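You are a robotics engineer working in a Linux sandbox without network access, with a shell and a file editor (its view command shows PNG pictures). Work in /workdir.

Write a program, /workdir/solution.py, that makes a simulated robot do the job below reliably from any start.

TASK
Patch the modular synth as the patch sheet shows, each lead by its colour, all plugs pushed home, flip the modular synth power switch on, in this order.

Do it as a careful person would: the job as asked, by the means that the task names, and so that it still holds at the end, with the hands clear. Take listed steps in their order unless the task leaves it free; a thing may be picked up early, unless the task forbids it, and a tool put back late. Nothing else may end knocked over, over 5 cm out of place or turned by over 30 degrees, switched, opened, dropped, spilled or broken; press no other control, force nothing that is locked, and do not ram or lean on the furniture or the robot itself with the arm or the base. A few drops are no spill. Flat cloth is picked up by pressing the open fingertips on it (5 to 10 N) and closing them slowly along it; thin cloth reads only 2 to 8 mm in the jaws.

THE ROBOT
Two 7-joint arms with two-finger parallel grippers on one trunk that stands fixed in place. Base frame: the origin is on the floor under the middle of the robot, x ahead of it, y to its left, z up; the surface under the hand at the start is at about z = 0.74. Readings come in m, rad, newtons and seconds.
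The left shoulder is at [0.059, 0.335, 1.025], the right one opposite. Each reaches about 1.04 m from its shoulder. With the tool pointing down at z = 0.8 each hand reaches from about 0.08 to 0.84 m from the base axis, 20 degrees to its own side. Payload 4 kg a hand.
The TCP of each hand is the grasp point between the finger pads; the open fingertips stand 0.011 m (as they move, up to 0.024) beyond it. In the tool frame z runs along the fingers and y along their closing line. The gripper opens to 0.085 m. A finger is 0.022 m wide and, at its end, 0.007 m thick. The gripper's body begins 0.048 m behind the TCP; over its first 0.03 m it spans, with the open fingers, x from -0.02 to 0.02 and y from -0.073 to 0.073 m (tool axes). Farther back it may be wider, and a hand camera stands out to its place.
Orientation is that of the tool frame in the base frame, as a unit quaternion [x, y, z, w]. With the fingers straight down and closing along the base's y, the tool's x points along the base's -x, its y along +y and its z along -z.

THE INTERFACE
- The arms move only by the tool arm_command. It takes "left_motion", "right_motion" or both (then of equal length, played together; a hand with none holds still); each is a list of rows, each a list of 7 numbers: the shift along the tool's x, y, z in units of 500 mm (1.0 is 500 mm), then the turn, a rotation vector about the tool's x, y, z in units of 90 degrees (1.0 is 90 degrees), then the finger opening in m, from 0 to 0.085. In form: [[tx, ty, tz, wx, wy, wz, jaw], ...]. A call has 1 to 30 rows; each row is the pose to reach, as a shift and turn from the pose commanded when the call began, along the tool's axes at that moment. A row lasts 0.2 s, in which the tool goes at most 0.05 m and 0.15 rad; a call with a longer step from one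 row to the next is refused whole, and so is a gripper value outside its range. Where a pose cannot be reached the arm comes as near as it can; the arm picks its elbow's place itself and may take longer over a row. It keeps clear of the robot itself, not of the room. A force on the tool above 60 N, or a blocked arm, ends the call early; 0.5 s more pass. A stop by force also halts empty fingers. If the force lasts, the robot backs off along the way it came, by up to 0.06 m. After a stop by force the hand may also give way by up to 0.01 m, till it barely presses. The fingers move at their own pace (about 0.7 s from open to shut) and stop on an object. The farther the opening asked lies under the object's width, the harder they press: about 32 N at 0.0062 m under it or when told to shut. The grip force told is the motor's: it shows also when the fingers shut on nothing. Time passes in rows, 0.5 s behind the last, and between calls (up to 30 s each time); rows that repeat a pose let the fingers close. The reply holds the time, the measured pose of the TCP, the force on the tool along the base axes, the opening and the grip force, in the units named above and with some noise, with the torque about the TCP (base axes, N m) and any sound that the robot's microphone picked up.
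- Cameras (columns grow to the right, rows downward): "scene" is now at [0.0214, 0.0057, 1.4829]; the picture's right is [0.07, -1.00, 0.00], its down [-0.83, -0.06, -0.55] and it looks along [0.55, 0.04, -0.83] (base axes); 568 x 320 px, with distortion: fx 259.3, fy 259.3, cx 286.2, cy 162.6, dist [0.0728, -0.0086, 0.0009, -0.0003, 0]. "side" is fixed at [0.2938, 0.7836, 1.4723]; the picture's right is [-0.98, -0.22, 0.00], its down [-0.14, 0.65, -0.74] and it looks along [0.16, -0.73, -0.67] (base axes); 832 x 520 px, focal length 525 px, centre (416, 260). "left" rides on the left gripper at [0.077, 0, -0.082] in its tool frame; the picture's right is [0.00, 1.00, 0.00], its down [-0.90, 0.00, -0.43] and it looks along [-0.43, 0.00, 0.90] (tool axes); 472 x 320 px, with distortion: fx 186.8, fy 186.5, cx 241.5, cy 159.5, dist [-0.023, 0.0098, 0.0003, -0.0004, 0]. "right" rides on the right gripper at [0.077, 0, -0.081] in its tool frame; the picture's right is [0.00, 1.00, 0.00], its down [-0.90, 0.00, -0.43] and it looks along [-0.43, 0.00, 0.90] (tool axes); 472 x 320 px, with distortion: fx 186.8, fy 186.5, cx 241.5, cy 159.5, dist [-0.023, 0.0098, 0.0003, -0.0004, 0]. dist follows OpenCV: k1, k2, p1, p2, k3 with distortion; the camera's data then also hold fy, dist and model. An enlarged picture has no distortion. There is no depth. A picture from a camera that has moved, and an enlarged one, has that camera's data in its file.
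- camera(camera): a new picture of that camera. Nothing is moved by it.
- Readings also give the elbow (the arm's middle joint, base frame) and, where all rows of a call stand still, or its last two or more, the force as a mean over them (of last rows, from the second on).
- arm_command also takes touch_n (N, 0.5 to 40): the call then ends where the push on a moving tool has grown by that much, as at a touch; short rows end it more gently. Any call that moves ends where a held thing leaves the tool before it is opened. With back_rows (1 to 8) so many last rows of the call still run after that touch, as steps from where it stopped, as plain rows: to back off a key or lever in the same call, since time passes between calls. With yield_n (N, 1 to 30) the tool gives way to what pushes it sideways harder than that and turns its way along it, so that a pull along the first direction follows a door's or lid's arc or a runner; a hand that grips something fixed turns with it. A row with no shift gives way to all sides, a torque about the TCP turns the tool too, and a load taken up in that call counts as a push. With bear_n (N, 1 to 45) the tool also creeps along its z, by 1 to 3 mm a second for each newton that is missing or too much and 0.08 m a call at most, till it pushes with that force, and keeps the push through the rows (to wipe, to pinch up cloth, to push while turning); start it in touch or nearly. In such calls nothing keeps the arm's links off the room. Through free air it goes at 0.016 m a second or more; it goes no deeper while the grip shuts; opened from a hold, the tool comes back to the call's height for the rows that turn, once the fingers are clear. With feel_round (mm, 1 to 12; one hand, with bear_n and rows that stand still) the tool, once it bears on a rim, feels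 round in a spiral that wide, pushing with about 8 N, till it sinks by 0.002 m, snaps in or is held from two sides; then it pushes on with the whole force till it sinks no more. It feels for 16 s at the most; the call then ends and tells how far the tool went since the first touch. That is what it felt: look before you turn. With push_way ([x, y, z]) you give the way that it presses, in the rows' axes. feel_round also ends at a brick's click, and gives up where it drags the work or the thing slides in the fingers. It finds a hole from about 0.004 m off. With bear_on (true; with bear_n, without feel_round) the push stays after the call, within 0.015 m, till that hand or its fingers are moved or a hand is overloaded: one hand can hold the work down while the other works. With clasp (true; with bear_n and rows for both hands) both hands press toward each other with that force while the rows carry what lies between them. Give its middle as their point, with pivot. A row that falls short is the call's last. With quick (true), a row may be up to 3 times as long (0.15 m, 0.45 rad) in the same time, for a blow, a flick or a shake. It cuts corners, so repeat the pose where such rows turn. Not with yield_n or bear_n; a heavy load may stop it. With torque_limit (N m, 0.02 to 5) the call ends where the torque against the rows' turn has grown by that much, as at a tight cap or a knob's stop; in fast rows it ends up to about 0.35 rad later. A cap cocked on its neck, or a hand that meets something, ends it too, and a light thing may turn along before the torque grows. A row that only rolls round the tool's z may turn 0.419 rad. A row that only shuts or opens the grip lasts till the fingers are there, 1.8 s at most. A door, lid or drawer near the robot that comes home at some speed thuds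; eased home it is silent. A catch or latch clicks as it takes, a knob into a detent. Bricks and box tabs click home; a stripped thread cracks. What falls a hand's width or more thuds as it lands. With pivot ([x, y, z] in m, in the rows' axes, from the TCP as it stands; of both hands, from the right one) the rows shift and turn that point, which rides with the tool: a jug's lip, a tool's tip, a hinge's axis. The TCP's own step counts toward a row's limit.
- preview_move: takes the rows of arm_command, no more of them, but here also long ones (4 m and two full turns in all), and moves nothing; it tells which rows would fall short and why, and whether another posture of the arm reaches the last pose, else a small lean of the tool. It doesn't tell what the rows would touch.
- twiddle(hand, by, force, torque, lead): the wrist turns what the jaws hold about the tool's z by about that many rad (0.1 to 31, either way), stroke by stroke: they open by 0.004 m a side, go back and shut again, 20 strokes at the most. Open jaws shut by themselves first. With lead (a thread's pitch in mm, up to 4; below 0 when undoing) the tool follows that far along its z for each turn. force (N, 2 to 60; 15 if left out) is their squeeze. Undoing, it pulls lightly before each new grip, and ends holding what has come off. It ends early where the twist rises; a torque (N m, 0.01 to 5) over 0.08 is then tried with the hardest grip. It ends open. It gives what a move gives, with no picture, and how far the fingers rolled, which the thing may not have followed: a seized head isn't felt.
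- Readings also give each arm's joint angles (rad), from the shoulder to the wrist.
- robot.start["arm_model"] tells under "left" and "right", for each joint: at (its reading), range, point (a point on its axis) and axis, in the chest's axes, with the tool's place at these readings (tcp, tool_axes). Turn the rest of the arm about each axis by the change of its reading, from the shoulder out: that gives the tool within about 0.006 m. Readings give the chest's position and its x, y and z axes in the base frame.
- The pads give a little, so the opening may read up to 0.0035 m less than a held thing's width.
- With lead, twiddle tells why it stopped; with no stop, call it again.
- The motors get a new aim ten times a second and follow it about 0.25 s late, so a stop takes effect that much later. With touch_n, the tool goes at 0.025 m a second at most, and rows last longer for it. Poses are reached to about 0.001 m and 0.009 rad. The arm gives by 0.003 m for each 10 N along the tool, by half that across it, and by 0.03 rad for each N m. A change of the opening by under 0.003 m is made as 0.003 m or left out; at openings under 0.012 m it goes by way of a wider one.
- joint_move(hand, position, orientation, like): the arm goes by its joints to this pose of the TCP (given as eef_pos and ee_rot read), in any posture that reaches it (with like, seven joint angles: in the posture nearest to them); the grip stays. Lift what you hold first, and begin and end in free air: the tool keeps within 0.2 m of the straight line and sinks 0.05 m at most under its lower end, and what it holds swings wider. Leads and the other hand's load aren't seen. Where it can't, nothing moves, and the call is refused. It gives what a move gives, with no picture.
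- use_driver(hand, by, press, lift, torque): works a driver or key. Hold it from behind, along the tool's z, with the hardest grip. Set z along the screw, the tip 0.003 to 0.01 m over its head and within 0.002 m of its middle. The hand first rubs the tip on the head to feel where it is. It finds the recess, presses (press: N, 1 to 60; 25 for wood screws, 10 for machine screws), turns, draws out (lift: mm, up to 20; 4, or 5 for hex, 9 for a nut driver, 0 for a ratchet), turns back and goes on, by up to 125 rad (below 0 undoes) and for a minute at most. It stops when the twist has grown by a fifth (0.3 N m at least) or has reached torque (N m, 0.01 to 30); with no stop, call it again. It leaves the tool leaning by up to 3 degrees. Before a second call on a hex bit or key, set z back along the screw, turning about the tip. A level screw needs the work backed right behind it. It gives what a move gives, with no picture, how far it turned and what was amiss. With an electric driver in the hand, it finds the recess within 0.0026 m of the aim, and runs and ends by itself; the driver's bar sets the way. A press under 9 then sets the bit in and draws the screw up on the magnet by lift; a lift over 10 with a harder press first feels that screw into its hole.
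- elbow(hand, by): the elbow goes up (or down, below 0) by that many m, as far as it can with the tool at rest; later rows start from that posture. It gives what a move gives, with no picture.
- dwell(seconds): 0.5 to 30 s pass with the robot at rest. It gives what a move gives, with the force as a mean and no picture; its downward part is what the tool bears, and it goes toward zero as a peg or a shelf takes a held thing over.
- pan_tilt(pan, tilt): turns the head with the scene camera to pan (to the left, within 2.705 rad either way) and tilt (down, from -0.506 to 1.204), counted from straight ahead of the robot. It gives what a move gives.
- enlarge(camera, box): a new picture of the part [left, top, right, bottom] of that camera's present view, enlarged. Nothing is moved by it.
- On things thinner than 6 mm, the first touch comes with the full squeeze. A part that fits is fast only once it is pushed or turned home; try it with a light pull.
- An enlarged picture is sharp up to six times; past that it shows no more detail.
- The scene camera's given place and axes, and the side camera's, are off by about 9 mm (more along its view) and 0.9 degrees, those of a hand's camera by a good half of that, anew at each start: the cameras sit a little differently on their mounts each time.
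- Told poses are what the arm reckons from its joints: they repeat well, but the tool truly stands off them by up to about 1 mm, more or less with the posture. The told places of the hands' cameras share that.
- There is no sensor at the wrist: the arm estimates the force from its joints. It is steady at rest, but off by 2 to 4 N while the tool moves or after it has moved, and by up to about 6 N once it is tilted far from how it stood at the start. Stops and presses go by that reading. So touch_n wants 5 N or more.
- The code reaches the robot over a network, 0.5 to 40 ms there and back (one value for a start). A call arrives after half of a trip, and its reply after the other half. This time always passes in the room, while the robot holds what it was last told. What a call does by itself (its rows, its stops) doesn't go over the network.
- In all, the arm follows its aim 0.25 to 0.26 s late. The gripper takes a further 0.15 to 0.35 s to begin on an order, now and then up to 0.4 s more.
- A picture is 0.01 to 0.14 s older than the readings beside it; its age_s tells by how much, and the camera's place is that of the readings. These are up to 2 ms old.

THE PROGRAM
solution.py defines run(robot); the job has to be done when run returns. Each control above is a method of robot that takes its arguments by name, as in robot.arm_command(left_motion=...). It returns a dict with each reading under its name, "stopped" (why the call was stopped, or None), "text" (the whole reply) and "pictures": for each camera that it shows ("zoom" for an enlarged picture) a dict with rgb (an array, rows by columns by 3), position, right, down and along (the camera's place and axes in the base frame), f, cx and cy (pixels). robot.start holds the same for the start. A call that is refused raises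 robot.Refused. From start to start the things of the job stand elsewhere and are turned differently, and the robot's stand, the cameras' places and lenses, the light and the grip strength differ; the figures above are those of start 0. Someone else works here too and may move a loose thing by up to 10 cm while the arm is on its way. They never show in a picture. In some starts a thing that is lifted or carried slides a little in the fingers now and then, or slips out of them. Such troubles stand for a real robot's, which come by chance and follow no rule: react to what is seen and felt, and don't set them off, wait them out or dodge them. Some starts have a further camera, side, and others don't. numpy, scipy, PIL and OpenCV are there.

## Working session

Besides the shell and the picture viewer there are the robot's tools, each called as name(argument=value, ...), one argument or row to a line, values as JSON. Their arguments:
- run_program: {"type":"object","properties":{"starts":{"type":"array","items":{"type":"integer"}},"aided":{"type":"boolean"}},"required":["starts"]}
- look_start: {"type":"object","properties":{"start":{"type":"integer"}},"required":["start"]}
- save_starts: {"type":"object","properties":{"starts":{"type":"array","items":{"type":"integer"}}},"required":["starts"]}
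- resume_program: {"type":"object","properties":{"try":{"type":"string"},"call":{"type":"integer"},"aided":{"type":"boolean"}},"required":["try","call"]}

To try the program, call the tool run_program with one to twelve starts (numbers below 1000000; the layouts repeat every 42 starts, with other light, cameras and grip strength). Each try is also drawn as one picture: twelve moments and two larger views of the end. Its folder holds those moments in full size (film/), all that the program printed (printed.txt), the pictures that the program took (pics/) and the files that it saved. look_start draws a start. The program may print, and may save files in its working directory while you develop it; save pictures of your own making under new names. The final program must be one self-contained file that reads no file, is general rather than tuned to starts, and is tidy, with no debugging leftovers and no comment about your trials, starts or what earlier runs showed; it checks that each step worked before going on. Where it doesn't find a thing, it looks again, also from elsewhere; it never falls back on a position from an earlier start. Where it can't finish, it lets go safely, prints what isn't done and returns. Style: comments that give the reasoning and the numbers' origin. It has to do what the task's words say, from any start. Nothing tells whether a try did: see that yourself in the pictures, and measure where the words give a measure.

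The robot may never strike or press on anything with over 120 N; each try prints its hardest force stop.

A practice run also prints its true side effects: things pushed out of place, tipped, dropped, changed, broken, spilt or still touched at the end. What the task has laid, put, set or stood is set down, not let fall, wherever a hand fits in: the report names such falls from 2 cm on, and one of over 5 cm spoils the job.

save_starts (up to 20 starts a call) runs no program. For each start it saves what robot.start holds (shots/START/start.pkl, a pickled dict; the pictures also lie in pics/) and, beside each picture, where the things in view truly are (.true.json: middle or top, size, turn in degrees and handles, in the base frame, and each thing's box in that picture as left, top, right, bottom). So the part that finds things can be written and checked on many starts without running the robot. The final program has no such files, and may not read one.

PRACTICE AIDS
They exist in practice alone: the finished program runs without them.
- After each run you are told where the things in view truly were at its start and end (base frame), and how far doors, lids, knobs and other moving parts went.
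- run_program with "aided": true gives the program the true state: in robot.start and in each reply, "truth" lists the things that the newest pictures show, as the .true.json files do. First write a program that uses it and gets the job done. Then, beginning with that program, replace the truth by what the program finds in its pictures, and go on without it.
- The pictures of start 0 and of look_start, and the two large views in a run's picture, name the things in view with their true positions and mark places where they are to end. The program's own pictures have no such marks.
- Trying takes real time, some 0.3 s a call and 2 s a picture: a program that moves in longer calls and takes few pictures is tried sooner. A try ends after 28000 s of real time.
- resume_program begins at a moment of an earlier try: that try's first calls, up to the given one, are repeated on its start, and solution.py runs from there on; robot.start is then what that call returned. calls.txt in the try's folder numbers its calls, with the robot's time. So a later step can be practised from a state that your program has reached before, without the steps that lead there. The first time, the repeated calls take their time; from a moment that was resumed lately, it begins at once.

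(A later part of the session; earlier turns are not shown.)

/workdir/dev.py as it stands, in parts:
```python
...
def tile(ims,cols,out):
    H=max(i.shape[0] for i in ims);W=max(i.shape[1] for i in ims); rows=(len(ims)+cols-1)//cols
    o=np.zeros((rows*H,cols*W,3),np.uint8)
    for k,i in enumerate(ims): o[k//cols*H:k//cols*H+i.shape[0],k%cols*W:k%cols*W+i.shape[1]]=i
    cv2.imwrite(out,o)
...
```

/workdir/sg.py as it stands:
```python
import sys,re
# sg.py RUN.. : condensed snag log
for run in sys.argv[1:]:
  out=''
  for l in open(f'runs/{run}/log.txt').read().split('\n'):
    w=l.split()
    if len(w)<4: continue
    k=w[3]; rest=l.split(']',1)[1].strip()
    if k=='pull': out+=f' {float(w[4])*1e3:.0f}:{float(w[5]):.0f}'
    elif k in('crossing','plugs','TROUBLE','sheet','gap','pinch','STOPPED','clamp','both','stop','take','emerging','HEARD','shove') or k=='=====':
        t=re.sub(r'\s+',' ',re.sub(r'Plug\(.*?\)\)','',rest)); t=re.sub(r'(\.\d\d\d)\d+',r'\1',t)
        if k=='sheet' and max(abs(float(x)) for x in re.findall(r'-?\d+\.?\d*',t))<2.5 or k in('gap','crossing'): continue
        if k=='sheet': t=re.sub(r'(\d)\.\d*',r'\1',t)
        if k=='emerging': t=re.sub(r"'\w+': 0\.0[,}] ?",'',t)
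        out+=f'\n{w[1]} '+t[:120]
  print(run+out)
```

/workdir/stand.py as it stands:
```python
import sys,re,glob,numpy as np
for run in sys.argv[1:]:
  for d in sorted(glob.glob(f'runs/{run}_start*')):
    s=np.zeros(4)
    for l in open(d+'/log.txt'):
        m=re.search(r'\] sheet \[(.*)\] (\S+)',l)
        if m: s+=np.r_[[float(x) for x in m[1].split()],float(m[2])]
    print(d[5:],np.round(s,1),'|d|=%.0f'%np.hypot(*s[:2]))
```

```bash
cd /workdir && cat x23.py && cat src/90_job.py
```

```text
def work(self):
    self.prepare(); checkpoint(self, "prepared")
    snagged = Snag(self).colours
    if snagged:
        self.attempt(self.free_leads); self.powered = True; return
    for colour in ("purple", "red"):
        log("=====", colour); Lead(self, colour, self.patch[colour]).patch()
    self.clear_hands(); self.survey.follow_synth(); checkpoint(self, "two")
    L = Lead(self, "pink", self.patch["pink"]); h = self.hands["left"]
    for deg, dv in ((75, 0), (75, 0.004), (90, 0), (75, 0.008), (90, -0.004), (75, 0.002), (90, 0.002), (75, 0.006)):
        ahead = L.heading(h, deg)
        pose = pose_for(Plug(L.jack(h) + dv * self.room.panel.axes[1], -UP), FREE_GRIP, ahead)
        poses = [shifted(pose, 0.14 * UP - 0.02 * ahead), shifted(pose, 0.03 * UP)]
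        planned = h.plan(poses)
        log("TRY", deg, dv, bool(planned))
        if not planned: continue
        try:
            h.grip(0.012); h.fly(planned[1][0]); h.trace(planned[1]); h.slide(pose, step=0.01, touch_n=10)
            L.let_go(h); self.withdraw(h); log("OUT", h.force, self.room.panel.local(h.pose.p))
        except Trouble as t: log("TROUBLE", t)
        self.survey.follow_synth()
    self.powered = True
Job.work = work
# ---------------------------------------------------------------- the job

def patching_order(patch):
    """Leads whose jacks lie behind those of others come first, as the hands come from the front."""
    left, order = dict(patch), []

    def shuts_in(colour):
        behind = sum(c == column and r < row for column, row in left[colour] for jacks in left.values() for c, r in jacks)
        return behind, sum(row for _, row in left[colour])

    while left:
        order.append(min(left, key=shuts_in))
        del left[order[-1]]
    return order


class Job:
    def __init__(self, robot):
        self.robot, self.reading, self.room = robot, robot.start, Room()
        self.hands = {name: Hand(self, name) for name in ("left", "right")}
        left, right = self.hands.values()
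        left.other, right.other = right, left
        self.survey = Survey(self)
        self.random = np.random.default_rng(0)
        self.patch = {}
        self.troubles = 0       # with the present lead
        self.last_trouble = None
        self.heard = Counter()
        self.pulled = 0         # pops that are accounted for
        self.home = set()       # jacks whose plugs are right in
        self.caught = set()     # leads that could not be got out from under the sheet's stand
        self.powered = False

    def call(self, control, **arguments):
        try:
            reply = getattr(self.robot, control)(**arguments)
        except self.robot.Refused as refusal:
            raise Trouble(f"{control} was refused ({refusal})")
        self.reading = {**self.reading, **reply}
        sounds = reply["text"].partition("heard")[2].split("\n")[0]
        self.heard.update(sound for sound in ("snap", "pop", "click") if sound in sounds)
        LOG[0] = self.reading["time_s"]  #DEV
        if sounds: log("HEARD", sounds)  #DEV
        if reply["stopped"] and "touch" not in str(arguments) and "feel" not in str(arguments): log("STOPPED", reply["stopped"])  #DEV
        return reply

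    def attempt(self, step, *arguments):
        try:
            step(*arguments)
            return True
        except Trouble as trouble:
            log("TROUBLE", trouble)
            self.last_trouble = trouble
            return False

    def ranked(self, options):
        """Options (cost, ...), cheapest first. After troubles the costs are shaken up, so as to try other ways."""
        return sorted(((cost + self.random.uniform(0, max(0, self.troubles - 1)), *rest) for cost, *rest in options),
                      key=lambda option: option[0])

    def park(self, hand, aside=0.33):
        """Beside the synth and out of the head camera's way, turned as it will be to catch a plug."""
        x, y = (0.42, 0.0) if self.room.panel is None else self.room.panel.place([0.04, -0.08, 0])[:2]
        place = np.array([np.clip(x, 0.36, 0.45), 0.6 * y + aside * hand.side, 1.12])
        if norm(hand.pose.p - place) > 0.03:
            hand.fly_to([Pose(place, attitude(-hand.side * np.radians(degrees), np.radians(20))) for degrees in (80, 55, 20)])

    def rise(self, hand):
        """Up and back; among the leads gently, as the synth is light enough to be lifted by a loop. Tells whether nothing held it."""
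        height = self.room.table + 0.27 - hand.pose.p[2]
        if height < 0.01:
            return True
        ways = [share * height * (UP - back * hand.pose.R[:, 2] * [1, 1, 0]) for share in (1, 0.6) for back in (0.4, 0, 1, -0.4)]
        planned = hand.best_plan([(k, [shifted(hand.pose, way)], way) for k, way in enumerate(ways)], 1, from_here=True)
        if planned and not self.room.plugged:
            hand.trace(planned[1])
            return True
        hand.nudge(planned[2][2] if planned else 0.05 * UP, touch_n=7)
        return not self.reading["stopped"]

    def withdraw(self, hand):
        """Out from between the leads. If a loop has got behind a knuckle, down again and first sideways out of it."""
        start = hand.aim
        across, back = unit(start.R[:, 1] * [1, 1, 0]), -start.R[:, 2] * [1, 1, 0]
        for aside in (-0.05 * np.sign(across[0]) * across, 0.08 * back, 0.04 * np.sign(across[0]) * across):
            if self.rise(hand):
                return
            log("HOOKED", hand.name, hand.pose.p - start.p, hand.force)
            self.eyes.look(hand.other.name), self.eyes.look("scene")  #DEV
            hand.slide(start, step=0.015)
            if hand.plan([shifted(start, aside)], from_here=True):
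                hand.nudge(aside, touch_n=7)
        self.rise(hand)

    def collect_hands(self):
        """After a trouble: empty hands open and come away, and the synth is looked for anew."""
        for hand in self.hands.values():
            if hand.gap < EMPTY:
                hand.held = None
        for hand in self.hands.values():
            if hand.held is None:
                hand.grip(max(hand.jaw, JAW_NARROW))
                if hand.pose.p[2] < self.room.table + 0.3:
                    hand.nudge(-0.04 * hand.aim.R[:, 2])
                    self.withdraw(hand)
        if self.patch:
            self.survey.follow_synth()

    def clear_hands(self):
        for hand in self.hands.values():
            hand.grip(JAW_NARROW)
            self.withdraw(hand)
            self.park(hand)

    def prepare(self):
        self.clear_hands()
        self.survey.find_synth()
        self.survey.calibrate()
        self.patch = self.survey.read_patch()

    def free_leads(self):
        """Best before any lead is plugged, as the arms reach low across the synth for this."""
        self.clear_hands()
        self.survey.follow_sheet()
        snag = Snag(self)
        try:
            snag.free()
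        finally:
            self.caught.update(snag.colours)

    def inspect(self):
        """A plug that is pulled from its spring pops. Where that was heard and not meant, or a plug is seen to stand
        well proud, those that are not seen to be home are struck off, to be pressed in or plugged anew."""
        self.clear_hands()
        self.survey.follow_synth()
        popped, self.pulled = self.heard["pop"] > self.pulled, self.heard["pop"]
        for column in (0, 3):
            views = self.eyes.zooms(lattice(self.room.panel.jack((column + 1, 1)) + 0.02 * UP, (0.05, 0.08, 0.03), 0.01))
            for jack in [jack for jack in self.home if column <= jack[0] < column + 3]:
                heights = Sight(self, self.room.plugged[jack]).standing(views, jack)
                # One view's height may be 3 mm off.
                if (not heights or np.median(heights) > 0.0025) if popped else (len(heights) > 1 and min(heights) > 0.004):
                    log("STRUCK", jack, heights)
                    self.home.remove(jack)

    def switch_on(self):
        """Press the rocker's far end, marked ON, with the edge of the shut fingertips. It stands 13 mm over the panel
        and clicks down to 7 mm; no switch takes over 40 N."""
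        hand, panel = self.hands["right"], self.room.panel
        spot, options = panel.place([ROCKER[0], ROCKER[1] + 0.01, 0.03]), []
        for degrees, tilt in itertools.product((90, 70, 110, 50, 30, 0), (20, 30, 10)):
            axes = attitude(panel.yaw + np.radians(degrees), np.radians(tilt))
            pose = Pose(spot - axes @ [PAD - 0.001, 0, fingertip(0)], axes)
            options.append((abs(degrees - 90) / 20 + abs(tilt - 20) / 20, [shifted(pose, 0.15 * UP - 0.03 * axes[:, 2] * [1, 1, 0]), pose]))
        planned = hand.best_plan(options)
        if not planned:
            raise Trouble("the power switch cannot be reached")
        hand.fly(planned[1][0])
        hand.grip(0)
        hand.trace(planned[1])
        hand.nudge(-0.013 * UP, touch_n=6)
        hand.drive(-UP, hand.pose.p[2] - planned[2][1][1].p[2] + 0.026, 45, "click")
        hand.slide(planned[2][1][1])
        self.withdraw(hand)
        self.park(hand)
        if not self.survey.lamp_lit():
            raise Trouble("the power lamp is not lit")
        self.powered = True

    def unpatched(self):
        return [colour for colour in patching_order(self.patch)[:N_LEADS] if not self.home.issuperset(self.patch[colour])]

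    def work(self):
        if not restore(self):  #DEV
          if not any(self.attempt(self.prepare) for _ in range(3)):
            return
          checkpoint(self, "prepared")  #DEV
          self.attempt(self.free_leads)
          if not N_LEADS: return  #DEV
        for _ in range(3):
            for colour in self.unpatched():
                log("=====", colour)
                Lead(self, colour, self.patch[colour]).patch()
                if self.heard["pop"] > self.pulled:
                    break       # mend that before more leads shut it in
            self.attempt(self.inspect)
            if not self.unpatched():
                break
        # The power comes last, so it stays off while the patch is not whole.
        for self.troubles in range(4):
            if self.unpatched() or self.attempt(self.switch_on):
                break
            self.attempt(self.collect_hands)


def run(robot):
    robot = Counted(robot)  #DEV
    job = Job(robot)
    job.work()
    job.attempt(job.clear_hands)
    if not job.powered:
        leads = ", ".join(job.unpatched() if job.patch else ["all"]) or "none"
        print(f"Not done: the power is not seen to be on; leads still to be patched: {leads}. Last trouble: {job.last_trouble}.")
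    job.eyes.look("scene")  #DEV
    job.eyes.zooms(job.room.panel.place(lattice(np.array([0.04, 0, 0.03]), (0.2, 0.1, 0.06), 0.02)))  #DEV
    log("END", job.powered, job.heard)  #DEV
```

```bash
cd /workdir && ls runs/067_start243 runs/067_start243/film runs/067_start243/pics | head -90; sed -n 1,200p runs/067_start243/log.txt | cut -c1-170 | sed -n 20,110p
```

```text
runs/067_start243:
calls.txt
film
film.png
fit001.jpg
fit002.jpg
fit003.jpg
fit004.jpg
fit005.jpg
fit006.jpg
fit007.jpg
fit008.jpg
fit009.jpg
fit010.jpg
fit011.jpg
fit012.jpg
fit013.jpg
fit014.jpg
fit015.jpg
fit016.jpg
fit017.jpg
fit018.jpg
fit019.jpg
fit020.jpg
fit021.jpg
fit022.jpg
fit023.jpg
fit024.jpg
fit025.jpg
fit026.jpg
log.txt
pics
printed.txt
solution.py
state0038_prepared.pkl
state0040_purple.pkl
state0067_purple.pkl
state0073_hung.pkl
state0089_purple.pkl
state0100_insert1.pkl
state0113_purple.pkl
state0117_insert2.pkl
state0139_red.pkl
state0163_red.pkl
state0169_hung.pkl
state0185_red.pkl
state0196_insert1.pkl
state0213_red.pkl
state0217_insert2.pkl
state0236_red.pkl
state0241_insert2.pkl
state0258_red.pkl
state0279_two.pkl

runs/067_start243/film:
00_0s.png
01_29s.png
02_54s.png
03_83s.png
04_108s.png
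05_164s.png
06_200s.png
07_276s.png
08_343s.png
09_417s.png
10_490s.png
11_522s.png

runs/067_start243/pics:
000_left.json
000_left.png
000_right.json
000_right.png
000_scene.json
000_scene.png
000_side.json
000_side.png
008_scene.json
008_scene.png
010_scene.json
010_scene.png
014_left.json
014_left.png
016_left.json
016_left.png
024_left.json
024_left.png
027_left.json
027_left.png
033_right.json
[121s c86 f3] in_air 0.8125 [0.4554 0.0413 0.9617] [-0.0136  0.0123 -0.9998] [38, 38]
[126s c89 f4] gap 0.0113 28.0
[126s c91 f4] in_hand left 0.5832 [ 8.8288 -0.6919 38.0494] 40.4703 0.0085 [28, 9] 0.0113
[126s c93 f5] in_hand right 0.5969 [10.8464  0.3865 35.5854] 39.6217 -0.0014 [36, 7] 0.0113
[126s c94 f6] synth ['scene'] [-0.0011  0.001   0.003 ] -0.0 1.0
[138s c100 f6] bring right 0.0 [0.4453 0.8954 0.    ] [ 0.016 -0.105  0.09 ]
[138s c102 f6] synth ['left', 'right'] [-0.2653  0.3152 -0.2465] -0.0004 0.8629
[138s c102 f6] registered left [ 0.336   0.1202 -0.1575  0.1313  1.6923  1.1274] 0.9626
[138s c102 f6] registered right [-0.4311 -0.1822  0.053  -1.1584  2.9055  2.1111] 0.8177
[138s c104 f6] in_hand right 0.6876 [10.8373  0.2235 35.1763] 40.127 -0.0016 [24, 35] 0.0113
[138s c104 f7] align True [ 0.6654 -0.6998 16.6706] [-0.006  -0.0085 -0.9999]
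[141s c108 f7] in_hand right 0.6569 [10.7413  0.1754 35.3051] 40.2044 -0.0023 [24, 36] 0.0113
[141s c108 f8] height [-0.3111 -0.0805 11.8995] [ 0.0038 -0.0018 -1.    ]
[154s c109 f8] HEARD : snap
[154s c109 f8] felt stopped in row 5 (right hand): it sank and bears again, or is held from two sides; the commanded pose is now the measured one
[154s c111 f8] in_hand right 0.47 [12.0299  0.0994 33.494 ] 43.9786 -0.0078 [11, 34] 0.0113
[154s c111 f9] height [-1.2652 -1.7068  1.2542] [-0.0107 -0.059  -0.9982]
[158s c113 f9] second left [ 0.0616 -0.9981  0.    ] [ 0.158 -0.105  0.09 ] 3
[166s c119 f9] synth ['left', 'right'] [-0.8874 -0.5314  0.2886] 0.0021 0.7101
[166s c119 f9] registered left [-0.0481  0.1633 -0.0962  1.2844  2.2888  0.6064] 0.8435
[166s c119 f9] registered right [ 0.3034 -0.637  -0.2292 -0.3662  1.8973  0.9646] 0.6823
[166s c121 f9] in_hand left 0.7627 [ 7.6706 -0.1588 38.9654] 38.0009 0.0026 [31, 32] 0.0113
[166s c121 f10] align True [ 0.4352 -1.8192 15.1748] [-0.0019 -0.042  -0.9991]
[168s c124 f10] in_hand left 0.776 [ 7.245  -0.8736 39.6988] 38.134 0.0027 [33, 32] 0.0113
[168s c124 f11] align True [ 0.9395 -0.4867  5.2136] [ 0.002  -0.0002 -1.    ]
[170s c128 f11] in_hand left 0.7376 [ 7.2684 -0.5464 39.5337] 37.9202 0.0022 [29, 32] 0.0113
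[170s c128 f12] height [-0.1767 -0.1029  9.9126] [-0.0017 -0.0085 -1.    ]
[172s c129 f12] push 3.0 [-0.8 -1.5  0.9] 0
[174s c130 f12] push 4.3 [-1.8  0.5  4.5] 0
[176s c131 f12] push 4.7 [-1.4  2.   9. ] 0
[177s c132 f12] push 5.3 [-1.7  1.5 12.7] 0
[179s c133 f12] push 6.4 [-0.5  1.4 15.8] 0
[180s c134 f12] HEARD : snap
[180s c134 f12] push 11.9 [-1.5  0.5 10.9] 1
[195s c139 f12] ===== red
[200s c142 f12] synth ['scene'] [1.2037 0.188  0.001 ] -0.0017 0.9948
[200s c144 f12] sheet [-0.0179  0.0304  0.0321] -0.0043
[200s c150 f12] loose [(0.84, 0.0, array([0.3162, 0.1108, 0.7453])), (0.82, 0.0, array([ 0.3272, -0.2498,  0.7453]))]
[200s c150 f12] pick right 4.5434 Plug(foot=array([ 0.3272, -0.2498,  0.7453]), axis=array([-0.01  , -1.    , -0.0004])) Plug(foot=array([0.0068, 0.    , 0.0385]), axis=a
[200s c151 f12] emerging {'yellow': 0.0, 'green': 0.0, 'blue': 0.29, 'red': 0.0, 'purple': 0.0, 'orange': 0.0, 'pink': 0.0}
[200s c152 f12] emerging {'yellow': 0.0, 'green': 0.0, 'blue': 0.0, 'red': 0.0, 'purple': 0.0, 'orange': 0.0, 'pink': 0.0}
[211s c156 f12] lying [(0.9671732353127879, array([-0.0024,  0.0006, -0.    ]), array([-0.0152, -0.9999, -0.0009]), [38])]
[212s c158 f12] lying [(0.9359800492849457, array([-0.0002,  0.0002,  0.    ]), array([-0.037 , -0.9993, -0.001 ]), [38])]
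[214s c160 f12] touch [ 0.0005  0.0007 -0.0012] True [-0.3 -0.1  2.6]
[217s c162 f12] gap 0.0113 27.8
[234s c172 f12] in_hand right 0.5799 [ 6.244  -0.0571 39.7474] 39.6592 -0.0224 [35, 6] 0.0113
[234s c175 f13] in_air 0.72 [0.4083 0.0806 0.9632] [ 0.0356 -0.0845 -0.9958] [16, 25, 37]
[234s c175 f14] dangles [-0.0093  0.0117  0.0067]
[234s c175 f14] catch left 1.7427 [ 0.3183 -0.948   0.    ]
[242s c179 f14] in_air 0.7313 [0.4065 0.083  0.9649] [ 0.0264 -0.0147 -0.9995] [29, 35]
[244s c182 f15] in_air 0.7274 [0.4064 0.083  0.9648] [ 0.0235 -0.0135 -0.9996] [30, 34]
[249s c185 f16] gap 0.012 27.7
[249s c187 f16] in_hand left 0.4999 [10.3711 -1.8562 37.4316] 41.8732 -0.0213 [34, 8] 0.012
[249s c189 f17] in_hand right 0.5823 [ 6.5431 -0.1877 39.7617] 38.4355 -0.0192 [34, 6] 0.0113
[249s c190 f18] synth ['scene'] [-0.0795  0.0246 -0.0006] 0.0 0.9062
[261s c196 f18] bring right 0.5026 [0.4453 0.8954 0.    ] [ 0.016 -0.135  0.09 ]
[261s c198 f18] synth ['left', 'right'] [-0.5364  0.6287 -0.1414] -0.0 0.7197
[261s c198 f18] registered left [ 0.0864 -0.0304 -0.0507 -0.2986  2.1508  1.3427] 0.8878
[261s c198 f18] registered right [-0.2292 -0.1741  0.1129 -0.7576  2.7192  1.6238] 0.6302
[261s c200 f18] in_hand right 0.6106 [ 6.646  -0.0551 38.6205] 41.3256 -0.0136 [25, 31] 0.0113
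[261s c200 f19] align True [-0.466  -1.2815 16.9535] [-0.026  -0.0392 -0.9989]
[264s c204 f19] in_hand right 0.6615 [ 6.564   0.3821 38.6265] 41.1653 -0.0067 [30, 27] 0.0113
[264s c204 f20] height [-0.2889 -0.033   9.839 ] [-0.0084  0.0032 -1.    ]
[266s c205 f20] push 1.9 [-2.  -1.5  6.9] 0
[268s c206 f20] push 4.1 [-1.6 -0.9  9.1] 0
[269s c207 f20] push 4.9 [-3.1 -0.1 13.4] 0
[271s c208 f20] push 5.6 [-3.4 -0.3 16.7] 0
[272s c209 f20] push 6.4 [-3.1  0.3 20.1] 0
[274s c210 f20] HEARD : snap
[274s c210 f20] push 10.5 [-2.2  1.2 17. ] 1
[278s c213 f20] second left [ 0.0621 -0.9981  0.    ] [ 0.1   -0.135  0.09 ] 3
[286s c219 f20] synth ['left', 'right'] [0.5415 0.4782 0.1967] -0.0004 0.7467
[286s c219 f20] registered left [ 0.083   0.163  -1.2172  1.3427  1.211   1.869 ] 0.8047
[286s c219 f20] registered right [-0.3853  0.0614  0.3623  1.0332  1.9604  2.2213] 0.7861
[286s c221 f20] in_hand left 0.8278 [ 8.3917 -0.566  38.6425] 38.7051 -0.0146 [30, 31] 0.012
[286s c221 f21] align True [ 1.0421 -3.5524 16.3663] [ 0.0114 -0.0535 -0.9985]
[288s c224 f21] in_hand left 0.8239 [ 7.5098 -0.7636 38.557 ] 37.8343 -0.0116 [32, 28] 0.012
[288s c224 f22] align True [-1.1554 -0.428   5.3117] [-0.003  -0.018  -0.9998]
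[290s c228 f22] in_hand left 0.8389 [ 8.3274 -1.0067 37.8743] 39.762 -0.0231 [31, 31] 0.012
[290s c228 f23] height [ 0.1952  0.2768 13.539 ] [-0.0123  0.0381 -0.9992]
[308s c229 f23] felt None
[308s c231 f23] in_hand left 0.7603 [10.0403 -0.8249 32.0872] 53.2396 -0.0059 [30, 27] 0.0113
[308s c231 f24] height [ 3.4681  0.6495 12.9646] [ 0.0136  0.2638 -0.9645]
[310s c232 f24] TROUBLE the pin does not find the jack
[316s c236 f24] synth ['scene'] [-0.0309 -1.1222 -0.0033] 0.0005 0.6875
[316s c236 f24] second left [-0.1983 -0.9801  0.    ] [ 0.1   -0.135  0.09 ] 3
[324s c243 f24] synth ['left', 'right'] [-0.4606  0.9135  0.237 ] 0.0038 0.6986
[324s c243 f24] registered left [ 0.047  -0.2628 -0.5945 -1.1293  1.1854  1.5588] 0.7603
[324s c243 f24] registered right [-0.5264 -0.0017 -0.0451  0.9809  3.558   0.8672] 0.7168
[324s c245 f24] in_hand left 0.9152 [11.3623 -0.7544 32.442 ] 51.2812 0.0031 [33, 36] 0.0113
[324s c245 f25] align True [ 0.4095 -0.7708 14.0795] [-0.0034 -0.038  -0.9993]
```

```bash
cd /workdir && python3 sg.py 067_start107 067_start129 | cut -c1-220 | tail -50; python3 stand.py 67; cat cp.py
```

```text
c180 TROUBLE the lead under the stand cannot be reached
c190 plugs ['pink'] [ 0.071 -0.064 0.002] [-0.209 0.046 0.002] 0.091 0.174 0.127
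c190 TROUBLE the lead under the stand cannot be reached
c200 plugs ['pink'] [ 0.071 -0.064 0.002] [-0.209 0.046 0.002] 0.091 0.175 0.128
c200 TROUBLE the lead under the stand cannot be reached
c210 plugs ['pink'] [ 0.071 -0.063 0.002] [-0.209 0.046 0.002] 0.09 0.173 0.128
c210 TROUBLE the lead under the stand cannot be reached
c220 plugs ['pink'] [ 0.071 -0.064 0.002] [-0.209 0.046 0.002] 0.091 0.175 0.128
c220 TROUBLE the lead under the stand cannot be reached
c230 plugs ['pink'] [ 0.071 -0.063 0.002] [-0.209 0.046 0.002] 0.091 0.174 0.127
c230 TROUBLE the lead under the stand cannot be reached
c238 shove [-0.062 0.008 0. ]
c238 stop right 1.626 [-0.353 -0.612 -0.707]
c260 sheet [ 1 69 -0] -5
c260 shove [ 0. -0.06 0. ]
c260 stop right 0.616 [-0. -0.707 -0.707]
c280 sheet [ 6 -1 -0] 1
c280 shove [-0. -0.055 0. ]
c280 stop right 3.684 [ 0. -0.573 -0.819]
c300 sheet [36 -7 -0] 6
067_start129
c39 emerging {'blue': 0.33, 'red': 0.4, 'pink': 1.0}
c46 emerging {'blue': 0.33, 'red': 0.37, 'pink': 1.0}
c50 take left 8.332 [ 0.281 -0.091 -0.955] 0 0.022 [ 0.293 -0.034 -0.955]
c68 sheet [-18 -0 -0] 4
c71 sheet [-15 1 -0] 3
c74 sheet [-10 3 0 ] 2
c86 plugs ['pink'] [ 0.027 -0.032 0.003 ] [-0.264 0.017 0.003 ] 0.034 0.073 0.230
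c87 take left 8.879 [-0. -0.000 -1. ] -0.3 0.028 [ 0.222 0.434 -0.872]
c98 TROUBLE the fingers missed the plug
c113 plugs ['pink'] [ 0.027 -0.031 0.002] [-0.265 0.020 0.002] 0.034 0.073 0.232
c114 take left 8.313 [ 0. -0.000 -1. ] -0.3 0.028 [ 0.221 0.434 -0.872]
c142 plugs ['pink'] [ 0.026 -0.031 0.002] [0.127 0.024 0.002] 0.033 0.071 0.168
c142 take left 17.334 [ 0.000 -0.000 -1. ] 0 0.022 [ 0.332 -0.747 -0.575]
c161 sheet [-4 -3 0] 1
c161 stop right 10.805 [ 0.212 -0.791 -0.573] 7:4 9:8 18:9 20:13 23:18 32:20 37:24 43:28 48:29 60:27 66:31 70:33 71:33 73:33 96:22 118:15
c205 sheet [-8 22 0] -6
c207 plugs ['pink'] [0.119 0.006 0.002] [0.101 0.122 0.002] 0.005 0.130 0.163
c208 take left 0.954 [-0.000 0.000 -1. ] 0 0.022 [-0. 0. -1.]
c234 plugs ['pink'] [0.119 0.007 0.002] [0.136 0.047 0.002] 0.005 0.130 0.151
c236 clamp 8.533 [0.097 0.024 0.013] [ 0.141 -0.628 -0.764]
c247 both 0.003 [-0.9 1.9 -0.2]
c251 stop right 3.232 [ 0.212 -0.791 -0.573] 10:2 12:8 18:12 19:18 21:23 25:28 27:34 85:-0 97:-1
c281 sheet [ -1 -12 -0] -1
c283 emerging {
c295 emerging {}
c296 emerging {}
c296 shove [ 0. -0.06 0. ]
c296 stop left 0.12 [-0. -0.422 -0.906]
c314 sheet [39 1 0] -6
from dev import *
# cp.py RUN cols c1 c2 ...: montage of the pictures taken at these calls (a-b = range)
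C=calls_of(sys.argv[1]); cols=int(sys.argv[2]); W=1680//cols
cs=[]
for a in sys.argv[3:]:
    if '-' in a:
        x,y=map(int,a.split('-')); cs+=[c for c in C if x<=c<=y]
    else: cs.append(int(a))
ims=[]
for c in cs:
    im=cv2.resize(cv2.imread(C[c]),(W,W*5//8),interpolation=cv2.INTER_AREA); cv2.putText(im,str(c),(5,20),0,0.7,(0,0,255),2); ims.append(im)
tile(ims,cols,'v/a.png'); print(cs)
```

```bash
cd /workdir && cat runs/067_start243/printed.txt | tail -20 | cut -c1-400; python3 cp.py 067_start243 4 275-316
```

```text
[315, 314, 313, 303, 299, 298, 294, 293, 290, 289, 279]
```

View /workdir/runs/067_start243/film.png

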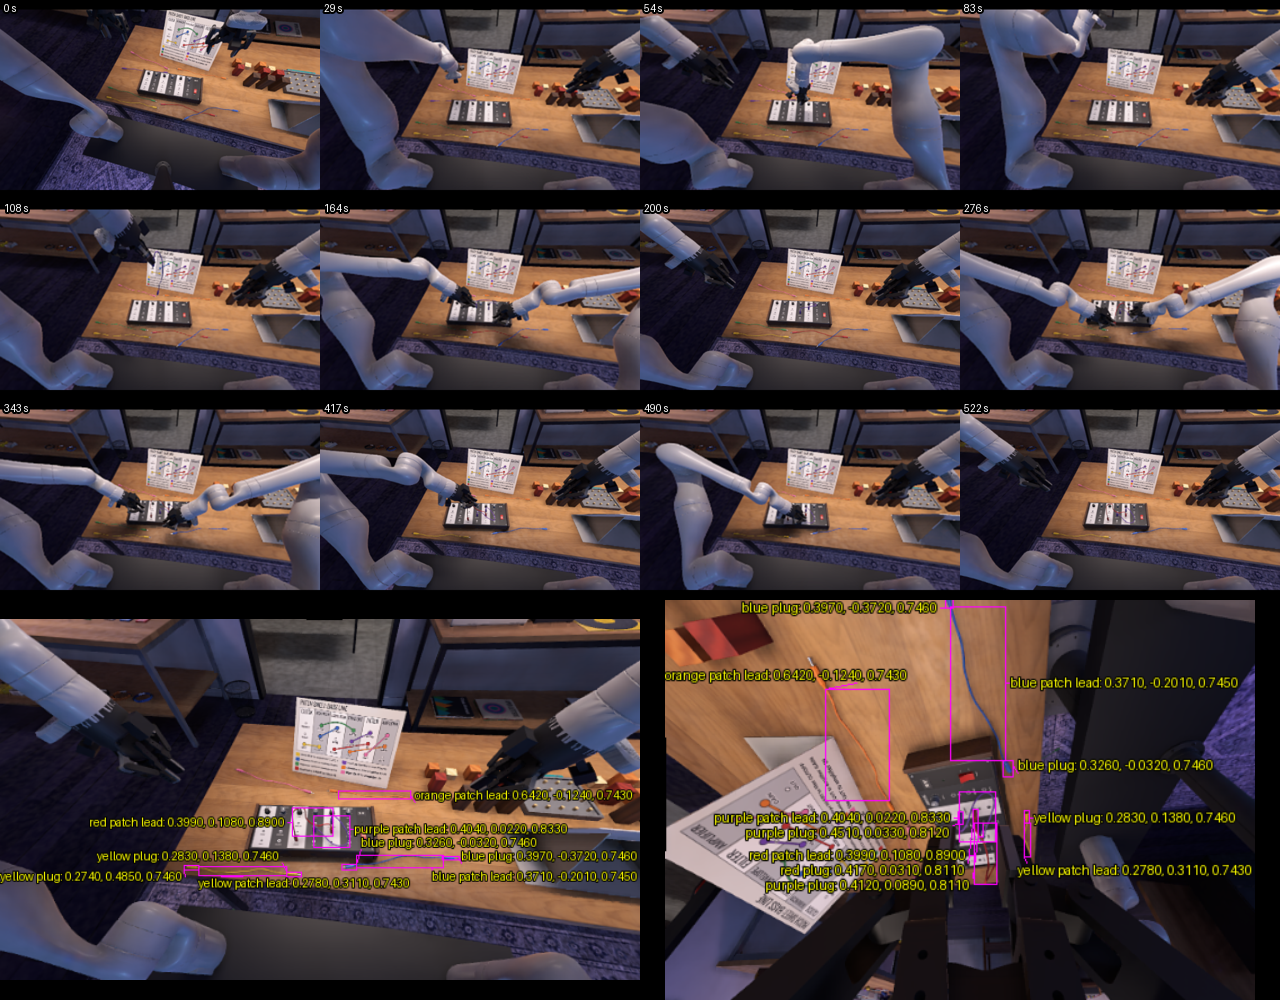

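```bash
cd /workdir && cp v/a.png v/hook.png && python3 - <<'E'
from dev import *
import glob
fs=sorted(glob.glob('runs/067_start243/film/*.png'))
ims=[]
for i in (1,3,4,6,8,9):
    im=cv2.imread(fs[i]); h,w=im.shape[:2]
    c=im[int(h*.45):int(h*.85),int(w*.2):int(w*.85)]
    c=cv2.resize(c,(840,290),interpolation=cv2.INTER_CUBIC); cv2.putText(c,fs[i].split('/')[-1],(5,20),0,0.7,(0,0,255),2); ims.append(c)
tile(ims,2,'v/a.png')
E
```

```text
(no output)
```

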